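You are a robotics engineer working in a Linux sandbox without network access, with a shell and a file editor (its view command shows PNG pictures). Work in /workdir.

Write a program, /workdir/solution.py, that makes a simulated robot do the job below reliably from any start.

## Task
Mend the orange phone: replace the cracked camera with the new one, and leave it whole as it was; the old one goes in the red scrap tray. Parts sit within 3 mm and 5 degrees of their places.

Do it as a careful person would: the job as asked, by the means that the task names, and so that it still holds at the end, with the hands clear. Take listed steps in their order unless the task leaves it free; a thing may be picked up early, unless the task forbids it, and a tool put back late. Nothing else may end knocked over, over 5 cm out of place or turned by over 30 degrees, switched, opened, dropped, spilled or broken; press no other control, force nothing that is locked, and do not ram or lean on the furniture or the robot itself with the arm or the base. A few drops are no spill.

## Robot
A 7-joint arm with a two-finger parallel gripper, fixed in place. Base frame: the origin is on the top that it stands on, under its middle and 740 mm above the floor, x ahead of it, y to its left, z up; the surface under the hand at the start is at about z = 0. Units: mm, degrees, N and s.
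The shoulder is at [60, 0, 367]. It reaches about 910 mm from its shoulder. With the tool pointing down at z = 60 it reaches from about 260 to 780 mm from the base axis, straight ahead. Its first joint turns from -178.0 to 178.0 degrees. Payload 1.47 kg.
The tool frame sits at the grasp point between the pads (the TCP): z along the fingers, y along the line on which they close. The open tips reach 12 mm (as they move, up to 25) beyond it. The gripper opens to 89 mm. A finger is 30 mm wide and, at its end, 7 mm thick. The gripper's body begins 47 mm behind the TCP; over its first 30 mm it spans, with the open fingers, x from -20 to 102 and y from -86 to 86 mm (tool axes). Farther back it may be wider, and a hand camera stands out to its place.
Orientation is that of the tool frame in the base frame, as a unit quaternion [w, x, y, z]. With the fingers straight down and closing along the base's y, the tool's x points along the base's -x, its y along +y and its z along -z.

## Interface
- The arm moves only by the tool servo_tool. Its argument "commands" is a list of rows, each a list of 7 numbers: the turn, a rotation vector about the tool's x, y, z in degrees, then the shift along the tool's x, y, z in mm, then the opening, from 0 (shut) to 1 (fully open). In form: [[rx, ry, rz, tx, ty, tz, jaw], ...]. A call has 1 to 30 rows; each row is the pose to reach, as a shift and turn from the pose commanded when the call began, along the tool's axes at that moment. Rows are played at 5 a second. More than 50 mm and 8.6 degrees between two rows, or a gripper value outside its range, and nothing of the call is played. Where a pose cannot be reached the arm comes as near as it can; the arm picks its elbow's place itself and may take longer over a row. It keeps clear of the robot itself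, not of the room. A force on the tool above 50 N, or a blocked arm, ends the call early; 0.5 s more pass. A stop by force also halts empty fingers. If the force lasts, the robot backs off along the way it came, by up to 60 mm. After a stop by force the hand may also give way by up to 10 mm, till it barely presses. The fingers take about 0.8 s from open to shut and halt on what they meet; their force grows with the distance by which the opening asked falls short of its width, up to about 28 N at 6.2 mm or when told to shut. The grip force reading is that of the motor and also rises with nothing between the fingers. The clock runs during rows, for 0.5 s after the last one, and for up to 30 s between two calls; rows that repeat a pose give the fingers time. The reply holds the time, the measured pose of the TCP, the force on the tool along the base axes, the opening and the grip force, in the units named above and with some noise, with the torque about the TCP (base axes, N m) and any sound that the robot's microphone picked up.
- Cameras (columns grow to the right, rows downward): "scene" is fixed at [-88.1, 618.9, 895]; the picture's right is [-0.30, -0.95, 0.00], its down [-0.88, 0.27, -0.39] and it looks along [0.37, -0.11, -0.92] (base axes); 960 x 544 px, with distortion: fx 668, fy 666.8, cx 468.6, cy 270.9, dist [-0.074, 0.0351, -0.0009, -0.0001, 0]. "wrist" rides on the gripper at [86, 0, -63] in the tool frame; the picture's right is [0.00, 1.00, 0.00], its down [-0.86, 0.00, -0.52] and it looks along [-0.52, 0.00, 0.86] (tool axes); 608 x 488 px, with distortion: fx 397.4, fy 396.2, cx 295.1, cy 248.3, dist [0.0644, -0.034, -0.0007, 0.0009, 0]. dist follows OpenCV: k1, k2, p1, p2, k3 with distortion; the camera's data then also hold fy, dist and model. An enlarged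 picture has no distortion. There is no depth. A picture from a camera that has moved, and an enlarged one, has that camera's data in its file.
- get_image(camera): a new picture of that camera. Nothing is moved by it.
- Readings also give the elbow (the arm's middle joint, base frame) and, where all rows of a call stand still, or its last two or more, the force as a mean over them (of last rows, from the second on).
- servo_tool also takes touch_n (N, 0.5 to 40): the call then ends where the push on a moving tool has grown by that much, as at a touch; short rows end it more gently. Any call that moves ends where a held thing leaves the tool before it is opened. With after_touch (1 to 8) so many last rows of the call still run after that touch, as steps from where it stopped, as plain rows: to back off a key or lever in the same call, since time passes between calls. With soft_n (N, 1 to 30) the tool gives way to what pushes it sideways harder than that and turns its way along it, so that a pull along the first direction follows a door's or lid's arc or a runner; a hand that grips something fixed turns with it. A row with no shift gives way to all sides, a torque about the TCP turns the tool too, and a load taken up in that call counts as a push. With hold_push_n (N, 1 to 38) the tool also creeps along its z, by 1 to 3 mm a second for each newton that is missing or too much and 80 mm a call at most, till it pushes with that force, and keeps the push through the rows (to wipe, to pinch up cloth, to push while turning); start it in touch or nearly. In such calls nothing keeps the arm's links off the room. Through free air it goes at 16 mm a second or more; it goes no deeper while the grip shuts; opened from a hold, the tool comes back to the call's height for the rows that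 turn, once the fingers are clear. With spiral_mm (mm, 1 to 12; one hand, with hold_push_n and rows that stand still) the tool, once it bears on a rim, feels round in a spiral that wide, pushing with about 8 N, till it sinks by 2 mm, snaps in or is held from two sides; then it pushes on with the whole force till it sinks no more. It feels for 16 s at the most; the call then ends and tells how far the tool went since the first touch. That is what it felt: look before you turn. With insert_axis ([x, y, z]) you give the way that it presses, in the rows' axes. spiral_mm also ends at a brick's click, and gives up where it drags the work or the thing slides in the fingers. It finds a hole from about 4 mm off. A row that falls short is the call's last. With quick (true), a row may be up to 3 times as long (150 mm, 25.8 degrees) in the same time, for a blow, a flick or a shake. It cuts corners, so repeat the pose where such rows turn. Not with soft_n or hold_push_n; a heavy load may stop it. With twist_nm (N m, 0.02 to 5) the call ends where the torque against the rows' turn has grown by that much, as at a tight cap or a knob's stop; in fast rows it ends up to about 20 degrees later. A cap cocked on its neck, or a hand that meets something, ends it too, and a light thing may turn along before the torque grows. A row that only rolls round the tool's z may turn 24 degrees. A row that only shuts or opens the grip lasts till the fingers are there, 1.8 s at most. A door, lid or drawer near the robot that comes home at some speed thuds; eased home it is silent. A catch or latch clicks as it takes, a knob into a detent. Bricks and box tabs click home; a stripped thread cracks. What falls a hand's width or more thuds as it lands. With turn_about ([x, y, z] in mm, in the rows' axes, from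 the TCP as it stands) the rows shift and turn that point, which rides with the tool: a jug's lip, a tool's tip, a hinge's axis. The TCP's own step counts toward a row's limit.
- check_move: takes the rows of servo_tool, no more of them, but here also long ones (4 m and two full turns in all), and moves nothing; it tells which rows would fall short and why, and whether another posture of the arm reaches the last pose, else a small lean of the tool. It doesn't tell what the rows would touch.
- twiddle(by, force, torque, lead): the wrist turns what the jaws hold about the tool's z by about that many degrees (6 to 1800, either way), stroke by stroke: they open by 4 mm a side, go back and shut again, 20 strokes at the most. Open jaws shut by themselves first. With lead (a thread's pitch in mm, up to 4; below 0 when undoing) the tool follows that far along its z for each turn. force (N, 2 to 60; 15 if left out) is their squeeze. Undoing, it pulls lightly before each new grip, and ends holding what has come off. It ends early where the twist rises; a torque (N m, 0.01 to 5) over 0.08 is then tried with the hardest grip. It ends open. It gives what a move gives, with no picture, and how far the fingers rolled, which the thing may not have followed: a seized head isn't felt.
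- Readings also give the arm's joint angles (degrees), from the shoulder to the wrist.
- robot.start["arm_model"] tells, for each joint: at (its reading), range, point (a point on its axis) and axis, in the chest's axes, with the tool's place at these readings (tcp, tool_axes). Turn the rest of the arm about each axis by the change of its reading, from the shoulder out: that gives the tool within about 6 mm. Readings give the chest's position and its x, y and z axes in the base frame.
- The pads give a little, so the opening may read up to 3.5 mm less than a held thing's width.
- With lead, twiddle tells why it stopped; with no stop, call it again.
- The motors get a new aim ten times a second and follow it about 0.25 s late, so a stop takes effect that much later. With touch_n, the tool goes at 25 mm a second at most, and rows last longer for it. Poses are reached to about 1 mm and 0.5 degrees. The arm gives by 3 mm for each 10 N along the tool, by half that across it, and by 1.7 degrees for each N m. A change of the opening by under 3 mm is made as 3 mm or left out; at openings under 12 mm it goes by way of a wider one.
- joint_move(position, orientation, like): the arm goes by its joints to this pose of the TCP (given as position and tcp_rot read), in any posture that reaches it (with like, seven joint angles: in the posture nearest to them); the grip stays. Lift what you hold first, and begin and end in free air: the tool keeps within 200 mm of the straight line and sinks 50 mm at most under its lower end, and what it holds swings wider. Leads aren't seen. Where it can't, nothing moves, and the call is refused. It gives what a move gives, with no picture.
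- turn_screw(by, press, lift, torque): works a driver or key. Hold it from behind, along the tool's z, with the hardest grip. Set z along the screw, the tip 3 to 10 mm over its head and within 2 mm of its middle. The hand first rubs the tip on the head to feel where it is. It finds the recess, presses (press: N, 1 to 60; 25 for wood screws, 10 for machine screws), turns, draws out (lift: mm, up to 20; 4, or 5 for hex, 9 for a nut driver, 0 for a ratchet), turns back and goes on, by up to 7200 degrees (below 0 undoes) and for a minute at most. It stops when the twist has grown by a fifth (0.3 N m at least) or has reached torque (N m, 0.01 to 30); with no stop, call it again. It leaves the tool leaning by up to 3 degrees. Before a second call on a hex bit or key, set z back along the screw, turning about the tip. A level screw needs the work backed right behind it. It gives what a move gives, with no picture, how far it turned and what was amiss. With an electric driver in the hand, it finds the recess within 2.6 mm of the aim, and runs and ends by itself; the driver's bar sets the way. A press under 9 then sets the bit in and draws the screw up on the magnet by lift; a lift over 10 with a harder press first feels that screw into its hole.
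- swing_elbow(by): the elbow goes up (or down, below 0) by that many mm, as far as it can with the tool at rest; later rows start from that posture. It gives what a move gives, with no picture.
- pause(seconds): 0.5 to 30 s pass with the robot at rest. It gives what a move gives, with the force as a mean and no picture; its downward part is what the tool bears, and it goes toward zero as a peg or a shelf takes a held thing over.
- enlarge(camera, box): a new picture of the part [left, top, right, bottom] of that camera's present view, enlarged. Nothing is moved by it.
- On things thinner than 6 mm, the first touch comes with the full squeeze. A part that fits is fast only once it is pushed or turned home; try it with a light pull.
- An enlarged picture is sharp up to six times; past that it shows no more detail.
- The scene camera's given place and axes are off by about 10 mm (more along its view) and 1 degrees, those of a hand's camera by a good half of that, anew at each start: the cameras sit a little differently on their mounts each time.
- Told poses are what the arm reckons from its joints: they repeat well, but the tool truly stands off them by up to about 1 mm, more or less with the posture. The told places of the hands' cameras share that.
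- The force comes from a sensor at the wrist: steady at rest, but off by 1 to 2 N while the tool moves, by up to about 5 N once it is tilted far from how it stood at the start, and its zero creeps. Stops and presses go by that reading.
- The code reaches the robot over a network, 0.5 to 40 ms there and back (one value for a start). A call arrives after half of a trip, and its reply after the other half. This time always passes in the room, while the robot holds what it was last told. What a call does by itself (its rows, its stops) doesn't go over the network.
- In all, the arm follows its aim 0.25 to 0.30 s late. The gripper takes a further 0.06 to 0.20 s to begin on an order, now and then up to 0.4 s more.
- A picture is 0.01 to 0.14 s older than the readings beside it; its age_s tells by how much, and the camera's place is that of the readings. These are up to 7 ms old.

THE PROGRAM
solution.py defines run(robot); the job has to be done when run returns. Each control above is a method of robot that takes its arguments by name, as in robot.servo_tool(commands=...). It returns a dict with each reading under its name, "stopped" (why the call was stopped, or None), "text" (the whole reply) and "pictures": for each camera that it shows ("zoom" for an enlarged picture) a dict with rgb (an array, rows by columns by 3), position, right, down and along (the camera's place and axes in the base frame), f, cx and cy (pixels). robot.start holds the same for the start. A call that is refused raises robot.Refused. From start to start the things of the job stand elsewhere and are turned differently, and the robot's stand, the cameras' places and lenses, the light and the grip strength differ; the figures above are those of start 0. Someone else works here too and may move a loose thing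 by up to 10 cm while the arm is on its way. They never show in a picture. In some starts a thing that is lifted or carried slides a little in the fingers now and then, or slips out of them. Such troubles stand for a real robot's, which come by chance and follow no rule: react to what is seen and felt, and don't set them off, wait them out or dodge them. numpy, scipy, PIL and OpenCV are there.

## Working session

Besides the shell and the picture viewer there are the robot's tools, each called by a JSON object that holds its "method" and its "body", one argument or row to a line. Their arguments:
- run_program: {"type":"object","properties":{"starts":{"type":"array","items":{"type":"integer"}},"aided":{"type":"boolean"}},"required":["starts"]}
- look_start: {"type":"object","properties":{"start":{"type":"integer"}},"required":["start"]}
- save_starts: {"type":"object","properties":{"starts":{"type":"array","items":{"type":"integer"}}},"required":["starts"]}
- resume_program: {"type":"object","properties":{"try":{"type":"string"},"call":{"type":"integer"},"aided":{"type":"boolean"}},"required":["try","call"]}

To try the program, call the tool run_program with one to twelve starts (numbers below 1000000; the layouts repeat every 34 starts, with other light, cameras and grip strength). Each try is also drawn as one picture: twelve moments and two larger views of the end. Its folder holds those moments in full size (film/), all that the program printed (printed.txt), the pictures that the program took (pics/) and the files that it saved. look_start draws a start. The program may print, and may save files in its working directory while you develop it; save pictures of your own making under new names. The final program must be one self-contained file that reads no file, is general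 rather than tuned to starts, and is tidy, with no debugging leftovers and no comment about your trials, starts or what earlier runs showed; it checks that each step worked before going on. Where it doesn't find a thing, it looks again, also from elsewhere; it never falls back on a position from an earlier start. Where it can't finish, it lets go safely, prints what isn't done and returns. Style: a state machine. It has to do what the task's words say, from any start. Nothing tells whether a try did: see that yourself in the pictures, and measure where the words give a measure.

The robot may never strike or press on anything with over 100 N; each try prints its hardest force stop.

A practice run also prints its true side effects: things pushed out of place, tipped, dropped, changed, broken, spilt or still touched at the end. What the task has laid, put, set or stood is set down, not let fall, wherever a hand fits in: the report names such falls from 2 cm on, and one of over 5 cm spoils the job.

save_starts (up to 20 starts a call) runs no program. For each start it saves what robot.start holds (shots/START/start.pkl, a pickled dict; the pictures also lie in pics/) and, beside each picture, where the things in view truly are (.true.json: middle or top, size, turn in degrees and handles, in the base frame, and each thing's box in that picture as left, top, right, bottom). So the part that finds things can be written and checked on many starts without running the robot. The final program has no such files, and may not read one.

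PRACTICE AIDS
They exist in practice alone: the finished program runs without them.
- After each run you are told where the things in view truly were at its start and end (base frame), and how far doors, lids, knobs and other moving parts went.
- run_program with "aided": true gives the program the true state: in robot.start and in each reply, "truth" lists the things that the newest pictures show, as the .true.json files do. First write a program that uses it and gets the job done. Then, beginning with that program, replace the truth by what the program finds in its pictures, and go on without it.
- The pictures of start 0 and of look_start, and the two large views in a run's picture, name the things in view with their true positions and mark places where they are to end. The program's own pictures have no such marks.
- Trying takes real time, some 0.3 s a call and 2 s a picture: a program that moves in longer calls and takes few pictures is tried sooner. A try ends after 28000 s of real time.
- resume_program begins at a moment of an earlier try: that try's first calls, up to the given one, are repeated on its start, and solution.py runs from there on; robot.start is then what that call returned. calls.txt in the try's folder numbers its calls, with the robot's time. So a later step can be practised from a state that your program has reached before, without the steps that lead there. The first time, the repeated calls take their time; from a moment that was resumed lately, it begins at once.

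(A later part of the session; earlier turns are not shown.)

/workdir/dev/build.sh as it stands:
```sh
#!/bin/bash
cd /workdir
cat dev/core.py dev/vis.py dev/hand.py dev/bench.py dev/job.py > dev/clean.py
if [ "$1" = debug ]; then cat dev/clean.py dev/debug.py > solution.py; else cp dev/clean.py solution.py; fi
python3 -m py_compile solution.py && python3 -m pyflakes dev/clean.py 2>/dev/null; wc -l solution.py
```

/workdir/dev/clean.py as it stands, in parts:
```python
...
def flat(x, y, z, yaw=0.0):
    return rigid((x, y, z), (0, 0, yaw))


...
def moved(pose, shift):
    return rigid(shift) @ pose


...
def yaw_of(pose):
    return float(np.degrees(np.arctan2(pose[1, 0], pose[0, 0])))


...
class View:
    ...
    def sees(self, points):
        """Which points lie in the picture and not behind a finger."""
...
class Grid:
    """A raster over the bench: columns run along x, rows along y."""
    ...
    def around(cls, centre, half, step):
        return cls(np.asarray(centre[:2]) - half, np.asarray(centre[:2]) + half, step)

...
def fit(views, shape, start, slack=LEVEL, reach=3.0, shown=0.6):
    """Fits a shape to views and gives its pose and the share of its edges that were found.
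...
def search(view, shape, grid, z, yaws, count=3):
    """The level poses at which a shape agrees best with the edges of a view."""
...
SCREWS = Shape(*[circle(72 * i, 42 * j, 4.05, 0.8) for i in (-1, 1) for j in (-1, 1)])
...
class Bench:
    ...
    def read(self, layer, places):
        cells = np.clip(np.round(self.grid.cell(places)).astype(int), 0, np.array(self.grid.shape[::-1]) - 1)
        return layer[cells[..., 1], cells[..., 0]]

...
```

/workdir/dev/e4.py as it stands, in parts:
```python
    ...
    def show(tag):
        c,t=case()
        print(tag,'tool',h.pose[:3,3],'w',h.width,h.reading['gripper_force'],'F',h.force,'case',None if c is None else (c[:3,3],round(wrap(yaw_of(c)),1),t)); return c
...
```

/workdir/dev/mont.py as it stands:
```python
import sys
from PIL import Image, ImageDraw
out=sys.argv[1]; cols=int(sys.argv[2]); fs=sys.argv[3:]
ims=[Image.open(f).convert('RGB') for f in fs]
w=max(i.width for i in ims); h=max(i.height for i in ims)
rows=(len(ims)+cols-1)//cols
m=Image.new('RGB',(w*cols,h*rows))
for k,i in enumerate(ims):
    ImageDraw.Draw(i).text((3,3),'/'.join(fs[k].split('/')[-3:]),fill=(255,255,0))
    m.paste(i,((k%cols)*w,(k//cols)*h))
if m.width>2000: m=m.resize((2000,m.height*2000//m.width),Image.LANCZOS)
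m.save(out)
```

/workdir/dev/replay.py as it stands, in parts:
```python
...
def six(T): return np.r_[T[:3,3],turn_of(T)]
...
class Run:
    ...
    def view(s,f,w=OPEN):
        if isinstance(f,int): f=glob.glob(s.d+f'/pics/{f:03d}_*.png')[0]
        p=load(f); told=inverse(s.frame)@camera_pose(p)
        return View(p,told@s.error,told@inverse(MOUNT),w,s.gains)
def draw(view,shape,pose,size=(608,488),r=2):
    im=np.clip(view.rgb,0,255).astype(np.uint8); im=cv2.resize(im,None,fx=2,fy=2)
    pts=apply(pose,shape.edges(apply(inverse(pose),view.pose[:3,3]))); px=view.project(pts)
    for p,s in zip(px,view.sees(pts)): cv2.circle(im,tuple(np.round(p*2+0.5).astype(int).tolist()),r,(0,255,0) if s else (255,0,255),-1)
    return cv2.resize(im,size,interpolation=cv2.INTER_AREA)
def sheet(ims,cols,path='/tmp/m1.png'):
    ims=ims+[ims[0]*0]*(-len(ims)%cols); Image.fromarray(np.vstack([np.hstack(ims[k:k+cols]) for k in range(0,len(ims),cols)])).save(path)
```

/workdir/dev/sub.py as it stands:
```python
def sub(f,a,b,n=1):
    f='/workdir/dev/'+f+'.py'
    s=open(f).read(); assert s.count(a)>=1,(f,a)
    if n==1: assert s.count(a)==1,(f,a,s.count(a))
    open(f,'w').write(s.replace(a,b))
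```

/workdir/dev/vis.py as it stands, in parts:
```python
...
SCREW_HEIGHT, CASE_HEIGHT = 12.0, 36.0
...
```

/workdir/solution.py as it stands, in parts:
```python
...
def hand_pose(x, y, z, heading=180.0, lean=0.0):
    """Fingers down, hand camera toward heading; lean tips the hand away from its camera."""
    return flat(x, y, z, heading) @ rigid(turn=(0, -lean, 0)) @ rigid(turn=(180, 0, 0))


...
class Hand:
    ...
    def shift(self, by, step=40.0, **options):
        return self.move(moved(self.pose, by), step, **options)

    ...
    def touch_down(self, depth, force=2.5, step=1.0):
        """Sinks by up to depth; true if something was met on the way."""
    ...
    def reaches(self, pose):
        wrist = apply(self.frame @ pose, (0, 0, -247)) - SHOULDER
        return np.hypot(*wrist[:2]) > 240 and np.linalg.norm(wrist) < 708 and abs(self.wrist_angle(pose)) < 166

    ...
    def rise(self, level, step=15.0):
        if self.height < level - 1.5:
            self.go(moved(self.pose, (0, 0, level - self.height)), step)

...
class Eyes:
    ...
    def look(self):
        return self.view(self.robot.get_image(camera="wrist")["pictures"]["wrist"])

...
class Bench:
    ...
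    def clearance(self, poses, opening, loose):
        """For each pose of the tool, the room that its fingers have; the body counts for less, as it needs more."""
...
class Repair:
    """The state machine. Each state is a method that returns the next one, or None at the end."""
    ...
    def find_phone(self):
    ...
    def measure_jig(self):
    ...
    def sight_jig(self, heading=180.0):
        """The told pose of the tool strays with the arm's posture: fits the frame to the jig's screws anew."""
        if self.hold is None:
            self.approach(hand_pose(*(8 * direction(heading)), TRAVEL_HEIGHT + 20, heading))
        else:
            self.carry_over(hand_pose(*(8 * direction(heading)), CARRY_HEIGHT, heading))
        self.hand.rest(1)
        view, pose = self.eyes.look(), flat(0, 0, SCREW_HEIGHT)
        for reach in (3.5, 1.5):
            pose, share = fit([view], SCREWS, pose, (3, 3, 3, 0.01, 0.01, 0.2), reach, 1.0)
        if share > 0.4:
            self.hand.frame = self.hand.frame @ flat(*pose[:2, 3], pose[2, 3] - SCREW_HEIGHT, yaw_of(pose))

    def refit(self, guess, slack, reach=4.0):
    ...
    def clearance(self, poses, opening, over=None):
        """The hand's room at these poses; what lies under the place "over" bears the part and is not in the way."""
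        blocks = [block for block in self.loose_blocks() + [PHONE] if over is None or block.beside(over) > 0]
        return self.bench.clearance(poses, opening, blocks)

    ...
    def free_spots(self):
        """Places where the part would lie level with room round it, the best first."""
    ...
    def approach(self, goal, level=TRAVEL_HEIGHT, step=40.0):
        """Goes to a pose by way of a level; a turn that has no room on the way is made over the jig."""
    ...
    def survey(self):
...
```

```bash
cd /workdir; ls runs/052_start16/pics | grep png | tr '\n' ' ' | cut -c1-1500; echo; sed -n 168,178p runs/052_start16/calls.txt | cut -c1-200; grep -n "cracked" -A8 runs/052_start3/log.txt | head -24 | cut -c1-200; grep -n "cracked" -A12 runs/052_start14/log.txt | head -30 | cut -c1-200; ls runs/052_start18/pics | grep png | tr '\n' ' ' | cut -c1-1000
```

```text
000_scene.png 000_wrist.png 002_scene.png 004_wrist.png 005_wrist.png 009_wrist.png 012_wrist.png 015_wrist.png 019_wrist.png 022_wrist.png 026_wrist.png 030_wrist.png 032_wrist.png 036_wrist.png 038_zoom.png 039_zoom.png 040_zoom.png 041_zoom.png 045_wrist.png 048_zoom.png 052_zoom.png 054_wrist.png 057_wrist.png 060_wrist.png 065_zoom.png 078_zoom.png 090_wrist.png 092_wrist.png 096_wrist.png 100_zoom.png 112_zoom.png 124_wrist.png 126_wrist.png 130_wrist.png 134_zoom.png 145_zoom.png 156_wrist.png 158_wrist.png 162_wrist.png 166_zoom.png 176_zoom.png 188_wrist.png 190_wrist.png 193_wrist.png 198_zoom.png 205_zoom.png 209_wrist.png 218_wrist.png 220_wrist.png 223_wrist.png 227_zoom.png 230_zoom.png 233_wrist.png 235_wrist.png 238_wrist.png 242_zoom.png 245_zoom.png 249_zoom.png 261_wrist.png 263_wrist.png 267_wrist.png 270_zoom.png 273_zoom.png 277_zoom.png 287_wrist.png 289_wrist.png 293_wrist.png 296_zoom.png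 299_zoom.png 303_zoom.png 

168 216.7 s servo_tool
169 216.8 s enlarge
170 218.2 s servo_tool
171 219.3 s servo_tool
172 220.9 s servo_tool
173 222.2 s servo_tool
174 223.2 s servo_tool
175 224.0 s servo_tool
176 224.0 s enlarge
177 226.6 s servo_tool
178 229.8 s servo_tool
50:pull_off cracked camera call 164 t 221.3
51-    refit 168 [48.5 15.8 30.7  0.  -0.   2.7] share 0.86 moved [ 0.5  0.8 -0.   0.  -0.   2.7] truth [47.  13.1 26.6] top 31.0 yaw -0.1 tilt 0
52-     # 174 {'touch_n': 3} [48.1 21.8 48.7] F [0.7 0.2 0.3] w 18.0  stopped in row 3: touch
53-     # 176 {} [47.7 21.5 49.6] F [-0.8  0.5  0.8] w 12.9 pop 
54-    grip 177 tool [47.7 21.5 49.6] head 93 w 12.9 hold [-5.7  0.6 18.9]
55-    refit 179 [48.4 16.1 30.4  0.   0.   3.2] share 0.99 moved [-0.1  0.3 -0.3  0.   0.   0.5] truth [47.7 13.8 26.6] top 31.0 yaw 1.9 tilt 0
56:scrap cracked camera call 180 t 241.3
57-     # 185 {'touch_n': 3} [139.9  16.8  26.9] F [ 0.2 -0.3  0.5] w 12.9  stopped in row 11: touch
58-    release 187 [144.9  12.1   8.3   0.    0.   45.7]
59-    jig [-0.2 -0.   0.   0.2] [  33.   19.  -17.  135.   12.   28. -129.]
60-    survey 198 tray [136.6  10.8  16.3  -0.   -0.   12.4]
61:fetch cracked camera call 198 t 271.3
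62-    inspect_camera 204 [144.9  12.1   8.3] -> [146.5  11.4   5.3   0.    0.   44.6] up truth [145.5  10.4   3.6] top 9.0 yaw 44.7 tilt 0
63-    jig [ 0.   0.3 -0.2  0.3] [  32.   18.  -16.  135.   11.   27. -129.]
64-    survey 211 tray [ 133.3   12.9   16.1    0.     0.  -167.8]
65-fetch new camera call 211 t 286.4
66-    inspect_camera 217 [  37.  -110.     6.4] -> [  36.2 -111.2    3.     0.     0.    31.2] up truth [  34.8 -111.9    1.8] top 7.0 yaw 31.5 tilt 0
67-pick_up new camera call 217 t 291.8
68-    refit 221 [  35.7 -110.9    3.1    0.     0.    31.1] share 1.00 moved [-0.3  0.6  0.2  0.   0.  -0.1] truth [  34.8 -111.9    1.8] top 7.0 yaw 31.5 tilt 0
69-     # 226 {'touch_n': 3} [  32.9 -105.8   24.7] F [ 0.4 -0.3  0.2] w 19.0  stopped in row 3: touch
--
158:final_check cracked camera call 468 t 618.8
159-    inspect_camera 474 [146.5  11.4   5.3] -> [146.9  11.5   8.3   0.    0.   44.6] up truth [145.7  10.4   5.8] top 9.0 yaw 44.9 tilt 0
50:pull_off cracked camera call 164 t 211.0
51-    refit 168 [48.7 15.  30.7  0.   0.   0. ] share 0.98 moved [ 0.7 -0.  -0.   0.   0.   0. ] truth [49.3 14.5 29.1] top 31.0 yaw 0.1 tilt 0
52-     # 172 {'touch_n': 3} [47.9 21.  54.7] F [ 0.6 -0.2  1. ] w 17.6  stopped in row 3: touch
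53:!! 174 the fingers missed the cracked camera
54:recover cracked camera call 174 t 223.8
55-     # 177 {} [48.3 20.8 56.1] F [ 0.5 -0.4  1.1] w 0.0  stopped in row 3: the held thing left the tool
56-    release 179 [48.1 15.1 30.9  0.   0.   0. ]
57-    jig [ 0.2 -0.1 -0.  -0. ] [  30.   13.  -18.  145.   10.   23. -131.]
58-    survey 190 tray [ 52.8 141.5  16.3   0.   -0.   -0.3]
59:pull_off cracked camera call 190 t 246.8
60-    refit 194 [48.6 15.1 30.7  0.   0.  -0. ] share 1.00 moved [ 0.6  0.1 -0.   0.   0.  -0. ] truth [49.1 14.6 29.1] top 31.0 yaw 0.1 tilt 0
61-     # 199 {'touch_n': 3} [48.6 21.5 52.8] F [0.7 0.1 1. ] w 17.6  stopped in row 3: touch
62-     # 200 {} [49.2 21.5 53.3] F [ 1.4 -0.9  1.3] w 12.8 pop 
63-    grip 201 tool [49.2 21.5 53.3] head 90 w 12.8 hold [-6.3 -0.5 22.7]
64-    refit 203 [48.4 15.1 30.7 -0.  -0.   0.5] share 0.99 moved [-0.2  0.   0.  -0.  -0.   0.5] truth [49.1 14.6 29.1] top 32.0 yaw 0.1 tilt 0
65:scrap cracked camera call 204 t 264.0
66-     # 208 {'touch_n': 3} [ 43.7 148.1  31. ] F [ 0.6 -0.2  0.9] w 12.8  stopped in row 10: touch
67-    release 210 [ 44.5 142.3   8.7   0.    0.    0.7]
68-    jig [-0.1 -0.2 -0.3  0. ] [ 132.  -23. -126.  142.  -40.   30.  -94.]
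69-    survey 219 tray [ 56.1 147.   15.5  -0.    0.    0.2]
70:fetch cracked camera call 219 t 289.4
71-    inspect_camera 225 [ 44.5 142.3   8.7] -> [ 43.  141.4   7.9   0.    0.    0.3] up truth [ 44.1 141.4   6.4] top 9.0 yaw 0.1 tilt 0
72-    jig [ 0.1  0.  -0.1  0. ] [ 137.  -20. -130.  143.  -34.   28.  -98.]
73-    survey 232 tray [ 56.5 144.4  15.2  -0.    0.    0. ]
74-fetch new camera call 232 t 304.3
75-    inspect_camera 238 [-94.1  54.3   4.4] -> [-94.1  54.5   4.4   0.    0.    7.7] up truth [-93.8  54.2   2.5] top 5.0 yaw -172.9 tilt 0
76-pick_up new camera call 238 t 308.9
77-    refit 242 [-94.5  54.2   4.5  -0.   -0.   97.4] share 0.99 moved [-0.3  0.5  0.1 -0.  -0.  -0.3] truth [-93.8  54.2   2.5] top 5.0 yaw -172.9 tilt 0
78-     # 247 {'touch_n': 3} [-101.1   53.3   25.9] F [ 0.3 -0.3  0.7] w 19.6  stopped in row 3: touch
79-    grip 250 tool [-101.2   53.5   26.8] head -172 w 12.8 hold [-6.7 -0.1 21.8]
000_scene.png 000_wrist.png 002_scene.png 004_wrist.png 005_wrist.png 008_wrist.png 012_wrist.png 015_wrist.png 019_wrist.png 022_wrist.png 026_wrist.png 030_wrist.png 032_wrist.png 036_wrist.png 038_zoom.png 039_zoom.png 040_zoom.png 041_zoom.png 045_wrist.png 048_zoom.png 052_zoom.png 054_wrist.png 056_wrist.png 060_wrist.png 064_zoom.png 077_zoom.png 089_wrist.png 092_wrist.png 095_wrist.png 099_zoom.png 111_zoom.png 122_wrist.png 125_wrist.png 128_wrist.png 133_zoom.png 145_zoom.png 156_wrist.png 158_wrist.png 162_wrist.png 166_zoom.png 176_zoom.png 187_wrist.png 189_wrist.png 192_wrist.png 197_zoom.png 208_zoom.png 211_wrist.png 220_wrist.png 222_wrist.png 226_wrist.png 229_zoom.png 232_zoom.png 234_wrist.png 236_wrist.png 240_wrist.png 243_zoom.png 246_zoom.png 250_zoom.png 265_wrist.png 273_wrist.png 275_wrist.png 279_wrist.png 282_zoom.png 285_zoom.png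 289_zoom.png 303_wrist.png 306_zoom.png 323_zoom.png 329_wrist.png 332_wrist.png 335_wrist.png 339_zoom.png 342_zoom.png 356_wr
```

```bash
cd /workdir; python3 dev/mont.py /tmp/m1.png 3 runs/052_start16/pics/198_zoom.png runs/052_start16/pics/205_zoom.png runs/052_start16/pics/209_wrist.png runs/052_start18/pics/197_zoom.png runs/052_start18/pics/208_zoom.png runs/052_start18/pics/211_wrist.png; grep " jig " runs/052_start3/log.txt | cut -c1-100
```

```text
    jig [ 0.5 -0.9  0.1  0. ] [  76.   36.  -59.  132.   52.   40. -157.]
    jig [-0.2 -0.   0.1 -0. ] [  76.   36.  -59.  132.   52.   40. -157.]
    jig [ 0.8  2.1  1.8 -0.1] [ 146.  -27. -134.  134.  -37.   33.  -94.]
    jig [-0.1 -0.   0.  -0. ] [ 145.  -27. -133.  133.  -37.   34.  -94.]
    jig [-0.1 -0.2 -0.2 -0. ] [ 139.  -31. -126.  132.  -44.   37.  -89.]
    jig [0.1 0.4 0.2 0. ] [ 143.  -28. -130.  133.  -40.   35.  -92.]
    jig [-0.9 -1.6  0.3  0.1] [  76.   37.  -60.  132.   52.   41. -157.]
    jig [-0.2 -0.   0.   0.2] [  33.   19.  -17.  135.   12.   28. -129.]
    jig [ 0.   0.3 -0.2  0.3] [  32.   18.  -16.  135.   11.   27. -129.]
    jig [-0.2 -0.1 -1.9 -0.4] [ 41.  29. -24. 131.  28.  25. -52.]
    jig [ 0.8 -0.3 -0.  -0. ] [  67.   29.  -50.  133.   41.   34. -150.]
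    jig [-0.8  0.5 -0.2 -0. ] [  18.   26.   -3.  134.    4.   20. -123.]
    jig [-0.1 -0.1 -0.1 -0. ] [  17.   18.   -2.  136.    1.   26. -121.]
    jig [-0.   0.1  0.2  0. ] [  18.   25.   -3.  135.    4.   20. -123.]
    jig [-0.  -0.1 -0.3  0. ] [  17.   18.   -2.  135.    2.   26. -122.]
    jig [ 0.1  0.1  0.2 -0. ] [  16.   26.   -1.  135.    2.   20. -122.]
    jig [ 0.  -0.1 -0.1 -0. ] [  16.   18.   -1.  136.    2.   27. -122.]
    jig [-0.2  0.   0.4  0. ] [  20.   24.   -5.  135.    5.   21. -124.]
    jig [ 0.2  0.1 -0.1 -0. ] [  20.   18.   -6.  136.    4.   26. -123.]
```

View /tmp/m1.png

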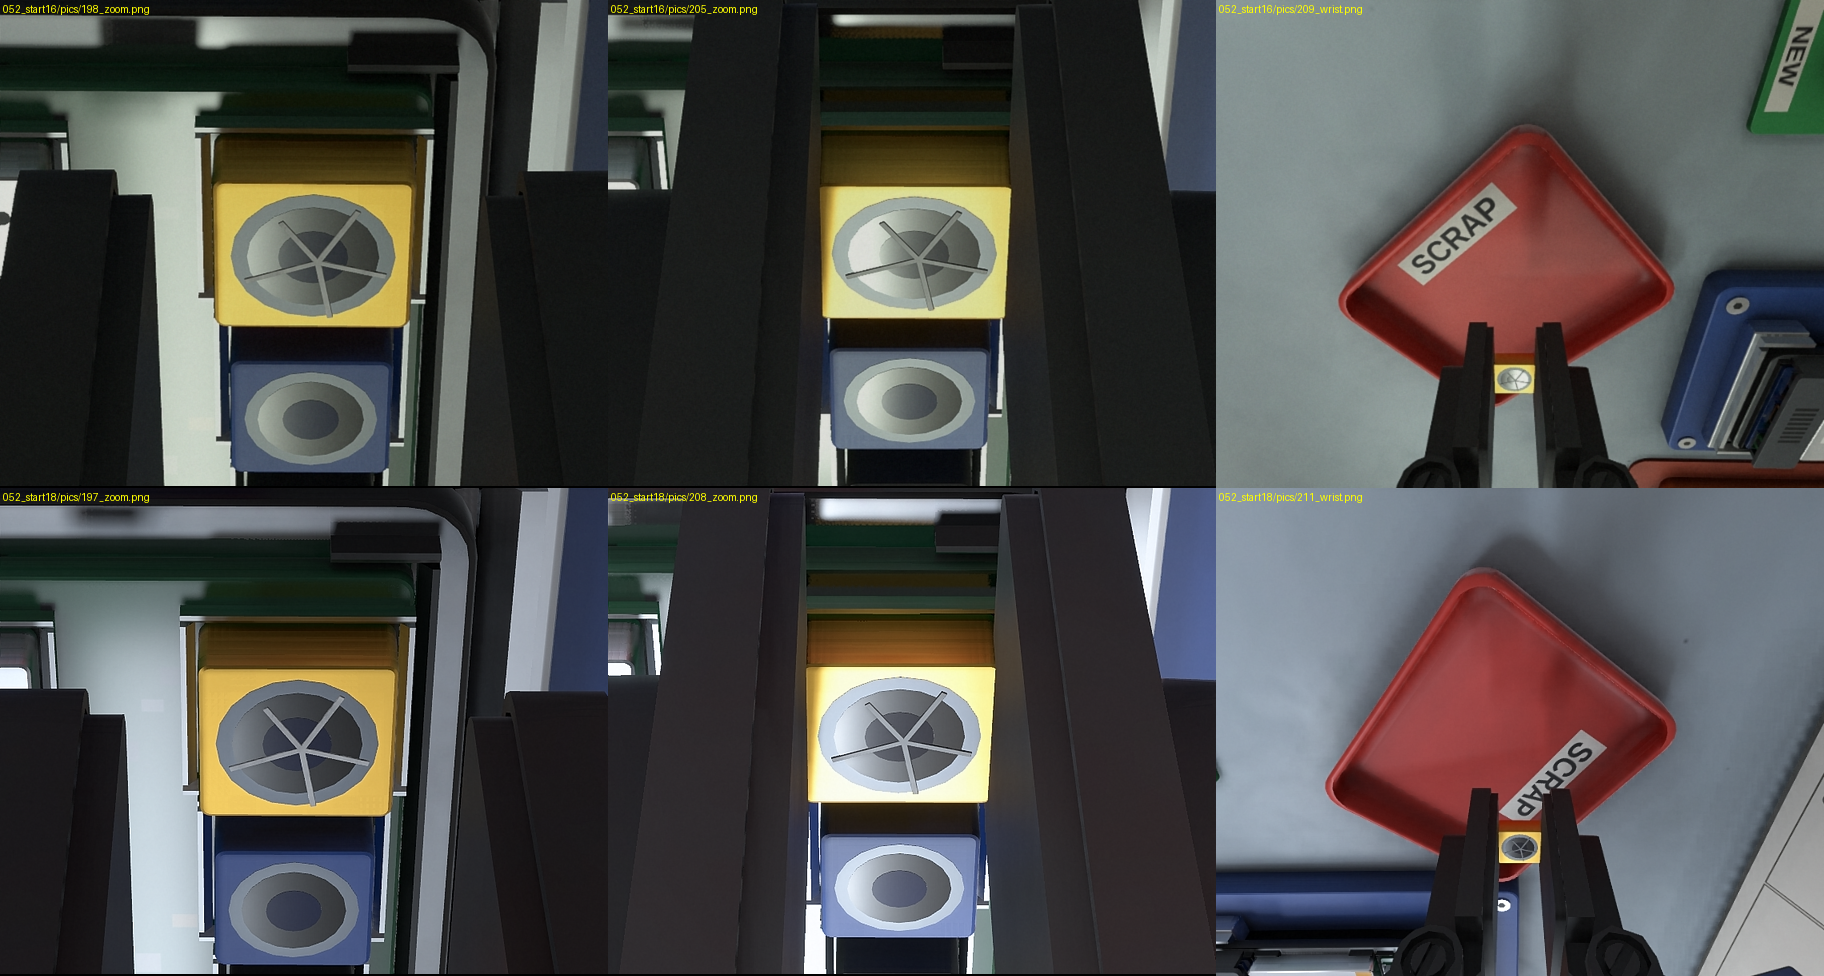

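```bash
cd /workdir
cat > /tmp/a.py <<'EOF'
exec(open('/workdir/dev/replay.py').read())
r=Run('052_start3',True)
ims=[]
for f in r.files:
    if 'wrist' not in f: continue
    v=r.view(f)
    if abs(v.tool[2,3]-110)<4 and np.hypot(*v.tool[:2,3])<15:
        pose=flat(0,0,12)
        for reach in (3.5,1.5): pose,share=fit([v],SCREWS,pose,(3,3,3,.01,.01,.2),reach,1.0)
        seen=[int(v.sees(np.array([[72*i,42*j,12.]]))[0]) for i in (-1,1) for j in (-1,1)]
        print(os.path.basename(f),six(pose)[[0,1,2,5]],round(share,2),seen)
        ims.append(draw(v,SCREWS,pose,r=1))
sheet(ims[:6],3)
EOF
python3 /tmp/a.py
```

```text
052_start3 error [-0.43  5.58  8.74  0.42 -0.73  0.17] jig [ 2.71 -5.01  0.    0.    0.   -0.38] share 0.88
037_wrist.png [ 0.54 -0.87 12.13  0.03] 1.0 [1, 1, 1, 1]
046_wrist.png [ 0.36 -0.9  12.23  0.02] 1.0 [1, 1, 1, 1]
062_wrist.png [ 1.2   1.18 14.01 -0.06] 1.0 [1, 1, 1, 1]
098_wrist.png [ 1.1   1.16 14.04 -0.07] 1.0 [1, 1, 1, 1]
131_wrist.png [ 1.03  0.98 13.83 -0.09] 1.0 [1, 1, 1, 1]
164_wrist.png [ 1.16  1.34 14.05 -0.06] 1.0 [1, 1, 1, 1]
194_wrist.png [ 0.33 -0.8  12.07  0.03] 1.0 [1, 1, 1, 1]
232_wrist.png [ 0.04 -0.01 11.98  0.02] 1.0 [1, 1, 1, 1]
246_wrist.png [-0.15 -0.13 11.98  0.01] 1.0 [1, 1, 1, 1]
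304_wrist.png [ 0.65 -0.4  12.24  0.04] 1.0 [1, 1, 1, 1]
351_wrist.png [-0.32  0.04 12.01 -0.  ] 1.0 [1, 1, 1, 1]
403_wrist.png [-0.37  0.06 11.88  0.01] 1.0 [1, 1, 1, 1]
457_wrist.png [-0.2   0.04 11.92 -0.  ] 1.0 [1, 1, 1, 1]
517_wrist.png [-0.19  0.2  12.17 -0.01] 1.0 [1, 1, 1, 1]
```

View /tmp/m1.png

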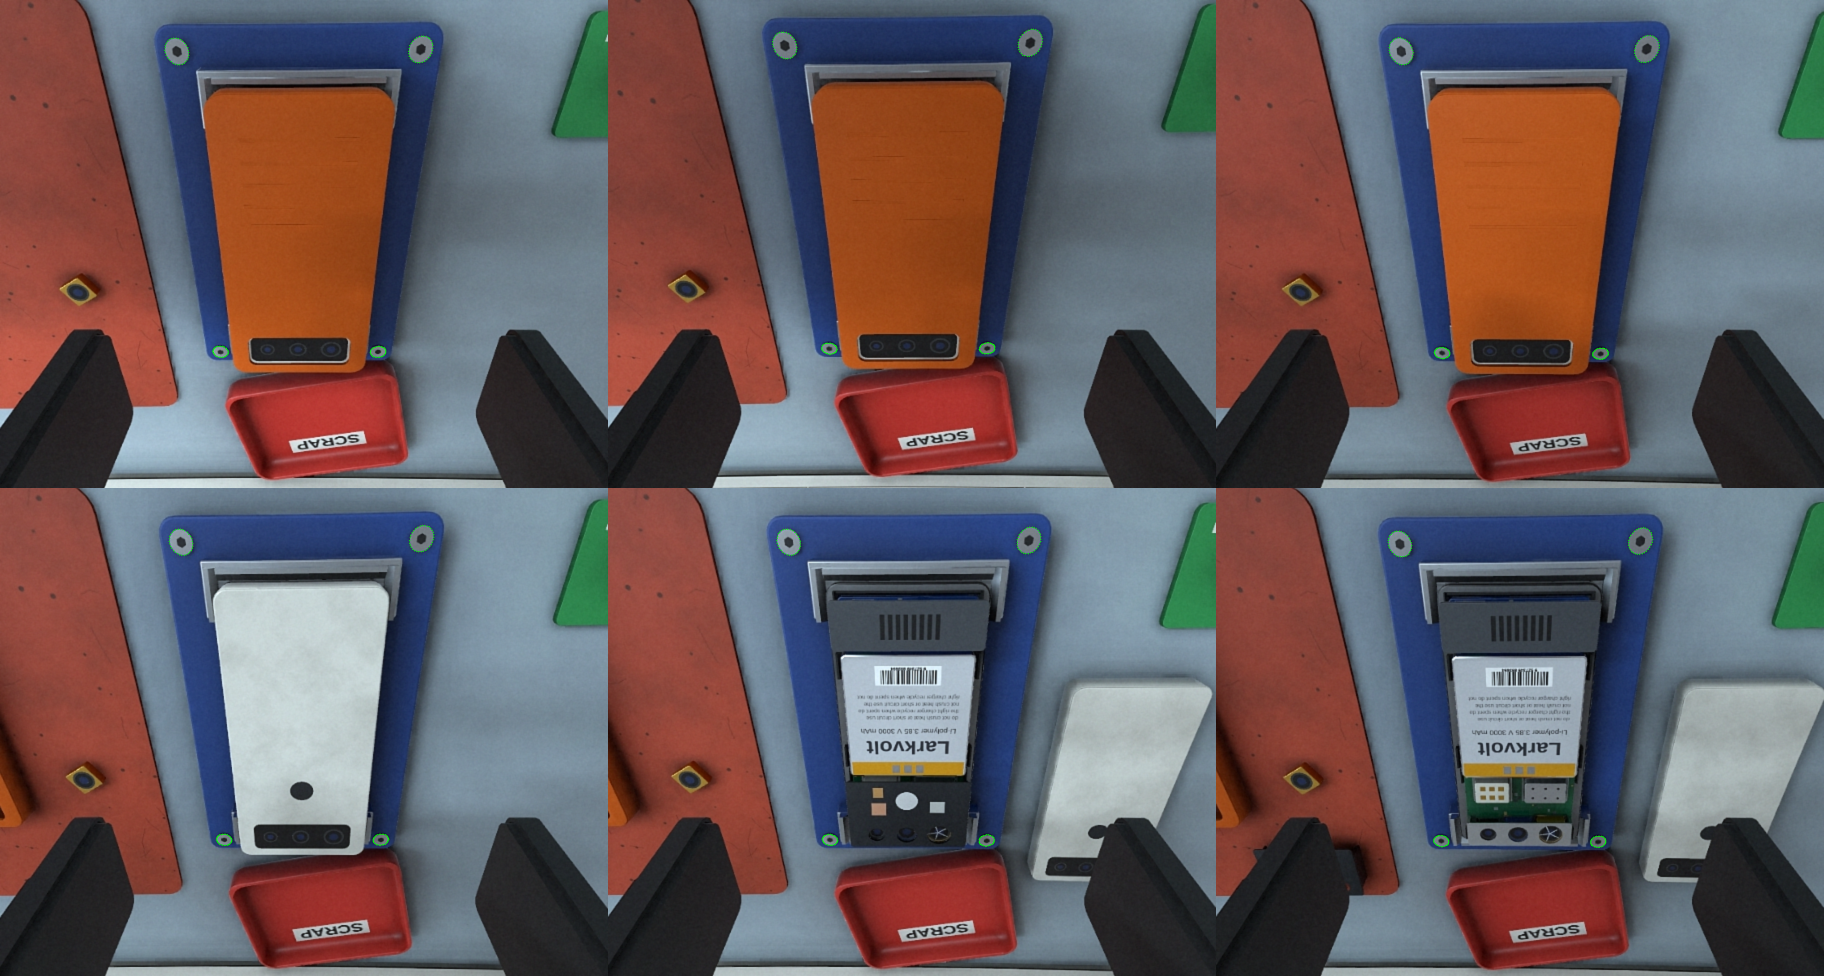

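```bash
cd /workdir; cat > /tmp/a.py <<'EOF'
exec(open('/workdir/dev/replay.py').read())
import time
rng=np.random.default_rng(0)
def A(v,start):
    pose=start
    for reach in (3.5,1.5): pose,share=fit([v],SCREWS,pose,(3,3,3,.01,.01,.2),reach,1.0)
    return pose,share
def B(v,start):
    best=[]
    for dz in (0,-2.5,2.5):
        best.append(A(v,moved(start,(0,0,dz))))
    return max(best,key=lambda e:e[1])
def C(v,start):
    best=[]
    for dz in (0,-2.5,2.5):
        z=start[2,3]+dz
        g=search(v,SCREWS,Grid.around(start[:2,3],92,0.6),z,(0,),1)[0]
        best.append(A(v,g))
    return max(best,key=lambda e:e[1])
for d in ('052_start3','052_start16','052_start14'):
  r=Run(d,True)
  res={k:[] for k in 'ABC'}
  for f in r.files:
    if 'wrist' not in f: continue
    v=r.view(f)
    if abs(v.tool[2,3]-110)<4 and np.hypot(*v.tool[:2,3])<15:
        ref,s0=C(v,flat(0,0,12))
        for k in range(4):
            st=moved(ref,rng.uniform(-3,3,3))
            for n,F in (('A',A),('B',B),('C',C)):
                t=time.time(); p,s=F(v,st); res[n].append((np.abs(p[:3,3]-ref[:3,3]).max(),s,time.time()-t))
  for n in res:
    a=np.array(res[n]); print(n,'bad',(a[:,0]>0.5).sum(),'/',len(a),'shares of bad',a[a[:,0]>0.5,1].round(2),'min good',a[a[:,0]<=0.5,1].min().round(2),'t',a[:,2].mean().round(2))
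EOF
python3 /tmp/a.py
```

```text
052_start3 error [-0.43  5.58  8.74  0.42 -0.73  0.17] jig [ 2.71 -5.01  0.    0.    0.   -0.38] share 0.88
A bad 26 / 56 shares of bad [0.53 0.54 0.54 0.47 0.48 0.6  0.51 0.5  0.46 0.47 0.59 0.5  0.53 0.48 0.47 0.59 0.44 0.37 0.6  0.35 0.61 0.32 0.62 0.48 0.41 0.53] min good 1.0 t 0.06
B bad 17 / 56 shares of bad [0.53 0.54 0.66 0.6  0.61 0.46 0.52 0.53 0.48 0.63 0.58 0.45 0.46 0.38 0.5  0.56 0.61] min good 1.0 t 0.18
C bad 0 / 56 shares of bad [] min good 1.0 t 0.27
052_start16 error [-0.44 -6.65 -0.54  0.28  0.14 -0.19] jig [-8.59 -0.13  0.    0.    0.    0.14] share 0.89
A bad 14 / 44 shares of bad [0.66 0.55 0.55 0.61 0.64 0.7  0.49 0.61 0.27 0.65 0.55 0.61 0.33 0.52] min good 1.0 t 0.06
B bad 5 / 44 shares of bad [0.55 0.61 0.64 0.62 0.66] min good 1.0 t 0.19
C bad 0 / 44 shares of bad [] min good 1.0 t 0.29
052_start14 error [-1.59  0.79 -4.44 -0.02 -0.21 -0.17] jig [ 1.24 -2.23  0.    0.    0.    0.13] share 0.91
A bad 23 / 60 shares of bad [0.46 0.54 0.52 0.65 0.54 0.7  0.39 0.69 0.52 0.42 0.48 0.65 0.55 0.67 0.48 0.55 0.51 0.52 0.62 0.46 0.62 0.43 0.59] min good 1.0 t 0.05
B bad 13 / 60 shares of bad [0.67 0.52 0.65 0.54 0.7  0.48 0.47 0.48 0.55 0.52 0.52 0.67 0.65] min good 1.0 t 0.17
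C bad 0 / 60 shares of bad [] min good 1.0 t 0.25
```

```bash
cd /workdir; cat > /tmp/a.py <<'EOF'
exec(open('/workdir/dev/replay.py').read())
def A(v,start):
    pose=start
    for reach in (3.5,1.5): pose,share=fit([v],SCREWS,pose,(3,3,3,.01,.01,.2),reach,1.0)
    return pose,share
def C(v,start):
    best=[]
    for dz in (0,-2.5,2.5):
        z=start[2,3]+dz
        g=search(v,SCREWS,Grid.around(start[:2,3],92,0.6),z,(0,),1)[0]
        best.append(fit([v],SCREWS,g,(3,3,3,.01,.01,.2),2.0,1.0))
    return max(best,key=lambda e:e[1]),best
ims=[]
for d in ('052_start3','052_start18','052_start14','050_start7'):
  r=Run(d,True)
  for f in r.files:
    if 'wrist' not in f: continue
    v=r.view(f)
    if abs(v.tool[2,3]-80)<34 and np.hypot(*v.tool[:2,3])<15 and abs(np.hypot(*v.tool[:2,3])-8)<3.5:
        if v.tool[2,3]<100: v.opening=13 if abs(yaw_of(v.tool)-90)<10 else 52
        (p,s),b=C(v,flat(0,0,12))
        print(os.path.basename(f),v.tool[:3,3].round(),round(yaw_of(v.tool)),six(p)[[0,1,2,5]],[round(float(x[1]),2) for x in b])
        if v.tool[2,3]<100: ims.append(draw(v,SCREWS,p,r=1))
sheet(ims[:6],3)
EOF
python3 /tmp/a.py | awk '!/1.0, 1.0, 1.0/'
```

```text
052_start3 error [-0.43  5.58  8.74  0.42 -0.73  0.17] jig [ 2.71 -5.01  0.    0.    0.   -0.38] share 0.88
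062_wrist.png [ -6.  -0. 111.] -180 [ 1.2   1.18 14.01 -0.06] [1.0, 0.47, 1.0]
098_wrist.png [ -6.   2. 113.] 180 [ 1.1   1.16 14.04 -0.07] [1.0, 0.49, 1.0]
164_wrist.png [ -7.   1. 113.] 180 [ 1.16  1.34 14.05 -0.06] [1.0, 0.5, 1.0]
246_wrist.png [ -7.   1. 112.] -180 [-0.15 -0.13 11.98  0.01] [1.0, 1.0, 0.59]
270_wrist.png [ 1.  9. 69.] 91 [-0.15 -0.12 12.29  0.04] [0.5, 0.5, 0.5]
325_wrist.png [-6.  1. 66.] 180 [-0.2   0.11 12.01  0.02] [0.69, 0.69, 0.69]
372_wrist.png [-7.  2. 68.] 180 [-0.34  0.13 12.18  0.  ] [0.76, 0.76, 0.76]
423_wrist.png [-8. -0. 65.] -180 [-0.24  0.21 12.22  0.01] [0.5, 0.5, 0.5]
457_wrist.png [ -8.   1. 111.] 180 [-0.2   0.04 11.92 -0.  ] [1.0, 1.0, 0.62]
478_wrist.png [-8.  1. 76.] 180 [-0.35  0.2  12.22  0.06] [0.56, 0.56, 0.56]
480_wrist.png [-8.  1. 76.] 180 [-0.38  0.19 12.32  0.08] [0.59, 0.59, 0.59]
052_start18 error [-2.49  1.61  3.26 -0.41  0.01 -0.17] jig [ 5.57 -3.04  0.    0.    0.    0.19] share 0.88
265_wrist.png [-0.  6. 68.] 90 [ 0.04 -0.44 12.05 -0.02] [0.54, 0.41, 0.36]
303_wrist.png [-0.  7. 68.] 90 [ 0.09 -0.23 12.22 -0.02] [0.55, 0.41, 0.55]
356_wrist.png [-8.  0. 65.] -180 [ 0.32 -0.18 11.96  0.02] [0.65, 0.65, 0.65]
405_wrist.png [-9. -1. 68.] -180 [ 0.01 -0.05 11.88  0.02] [0.73, 0.73, 0.73]
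464_wrist.png [-8. -0. 66.] 180 [ 0.1   0.09 11.96  0.03] [0.5, 0.5, 0.5]
522_wrist.png [-8. -1. 76.] -180 [ 0.22  0.01 12.11  0.09] [0.55, 0.55, 0.55]
524_wrist.png [-8. -0. 77.] -180 [ 0.25 -0.07 12.06  0.04] [0.57, 0.57, 0.57]
592_wrist.png [ -7.  -0. 110.] 180 [ 0.12 -0.31 11.78 -0.01] [1.0, 1.0, 0.61]
052_start14 error [-1.59  0.79 -4.44 -0.02 -0.21 -0.17] jig [ 1.24 -2.23  0.    0.    0.    0.13] share 0.91
291_wrist.png [-0.  7. 66.] 90 [-0.26 -0.26 11.42  0.01] [0.54, 0.54, 0.36]
373_wrist.png [-8.  1. 65.] -180 [ 0.05 -0.17 11.87 -0.01] [0.6, 0.6, 0.6]
424_wrist.png [-9.  0. 66.] -180 [-0.06 -0.13 11.9   0.  ] [0.68, 0.68, 0.68]
491_wrist.png [-8.  0. 66.] 180 [-0.01  0.04 11.86  0.01] [0.5, 0.5, 0.5]
552_wrist.png [-8.  1. 76.] 180 [ 0.22 -0.15 11.74  0.01] [0.52, 0.52, 0.52]
554_wrist.png [-8.  0. 76.] 180 [ 0.09 -0.13 11.77 -0.  ] [0.55, 0.55, 0.55]
050_start7 error [ 1.69 -0.86  4.85  0.33 -0.52  0.45] jig [-2.79 -1.07  0.    0.    0.   -0.64] share 0.89
```

View /tmp/m1.png

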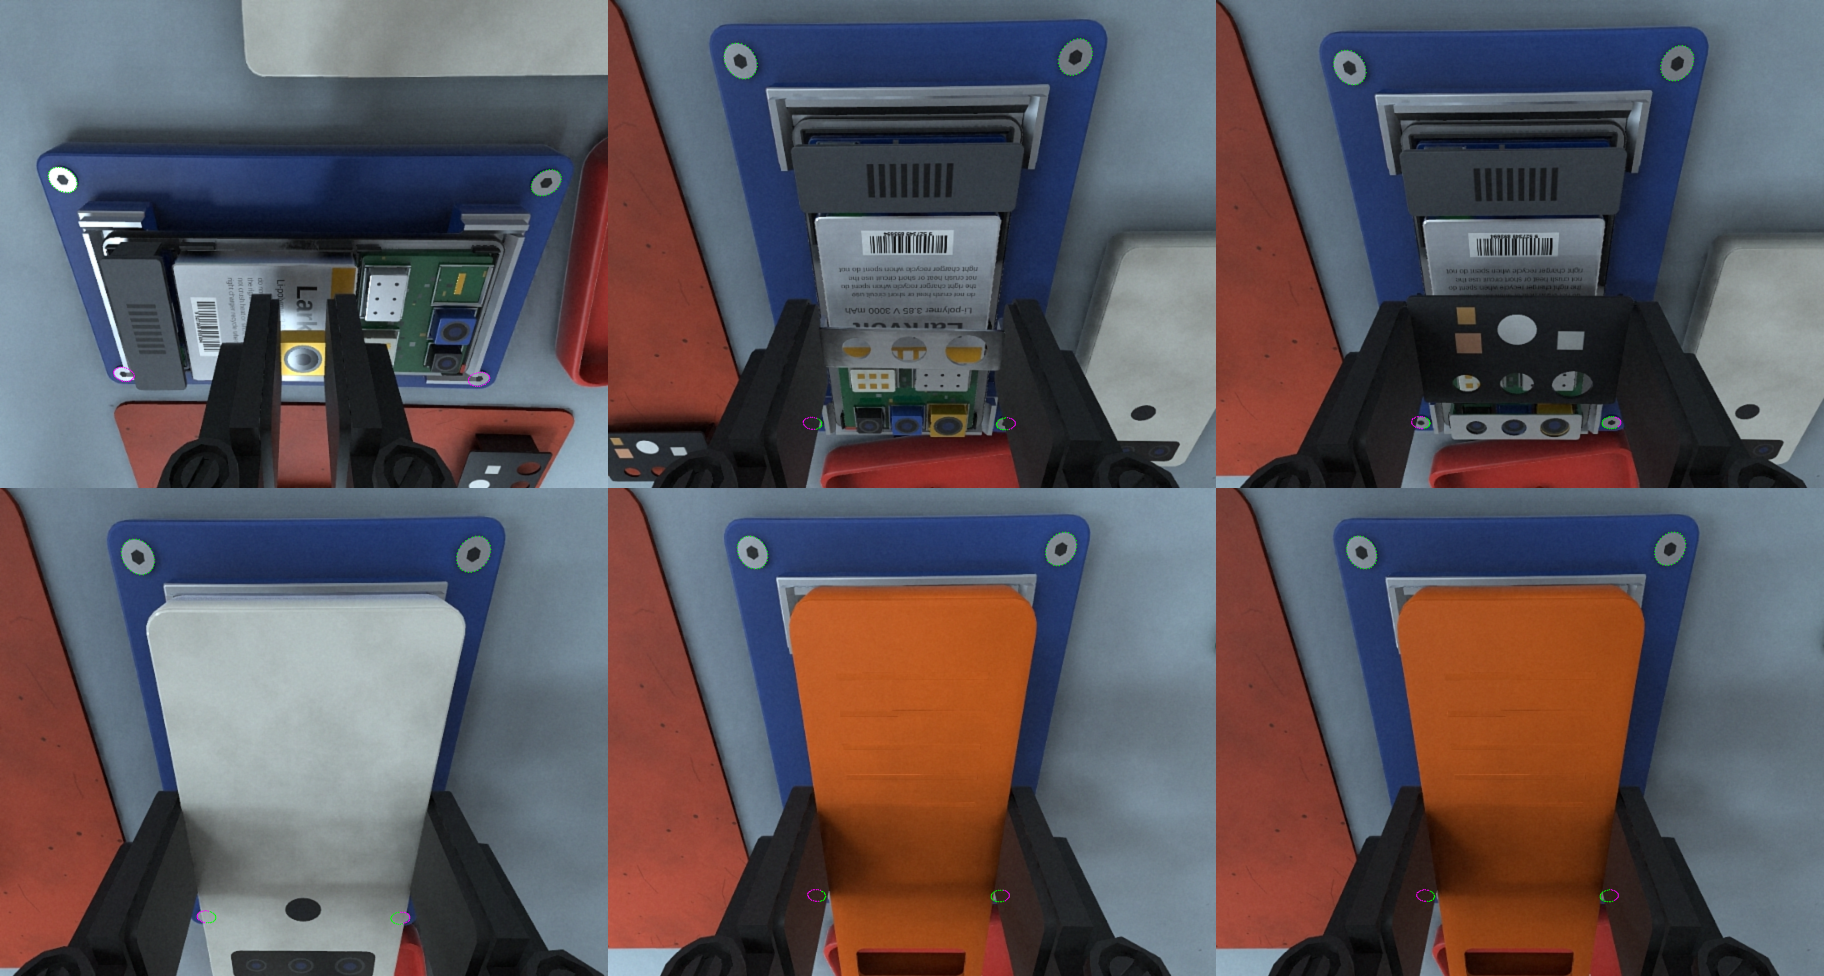

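```bash
cd /workdir/dev; python3 - <<'EOF'
from sub import sub
sub('job','''        view, pose = self.eyes.look(), flat(0, 0, SCREW_HEIGHT)
        for reach in (3.5, 1.5):
            pose, share = fit([view], SCREWS, pose, (3, 3, 3, 0.01, 0.01, 0.2), reach, 1.0)
        if share > 0.4:
            self.hand.frame = self.hand.frame @ flat(*pose[:2, 3], pose[2, 3] - SCREW_HEIGHT, yaw_of(pose))
''','''        drift = jig_drift(self.eyes.look())
        if drift is not None:
            self.hand.frame = self.hand.frame @ drift
''')
s=open('vis.py').read()
s+='''

def jig_drift(view):
    """How far the jig's screws show from where they should be; None if too few of them show."""
    best, best_share = None, 0.44
    for z in SCREW_HEIGHT + np.array([0, -2.5, 2.5]):
        guess = search(view, SCREWS, Grid.around((0, 0), 92, 0.6), z, (0,), 1)[0]
        pose, share = fit([view], SCREWS, guess, (3, 3, 3, 0.01, 0.01, 0.2), 2.0, 1.0)
        if share > best_share and np.linalg.norm(pose[:2, 3]) < 8:
            best, best_share = flat(*pose[:2, 3], pose[2, 3] - SCREW_HEIGHT, yaw_of(pose)), share
    return best
'''
open('vis.py','w').write(s)
EOF
cd ..; dev/build.sh; cat > dev/e6.py <<'EOF'

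def run(robot):
    rep=Repair(robot); rep.find_phone(); rep.measure_jig(); hand=rep.hand
    rep.survey()
    out=[]
    hand.opening=18
    for x,h in ((-8,180),(-8,180),(20,90)):
        rep.approach(hand_pose(x,0,CASE_HEIGHT+25.3+8,h)); hand.touch_down(16); out.append(round(hand.height-CASE_HEIGHT-25.3,2)); hand.shift((0,0,8))
    spots=rep.free_spots()
    for s in (spots[0],spots[len(spots)//2],spots[-1]):
        p=hand_pose(s[0],s[1],s[2]+25.3+8,180)
        if hand.reaches(p) and rep.clearance([p],18)[0]>4:
            rep.approach(p); hand.touch_down(16); out.append((s.round().tolist(),round(float(hand.height-s[2]-25.3),2))); hand.shift((0,0,8))
    hand.rise(100)
    print([float(x) for x in out[:3]],out[3:])
EOF
cat dev/e6.py >> solution.py
```

```text
1571 solution.py
```

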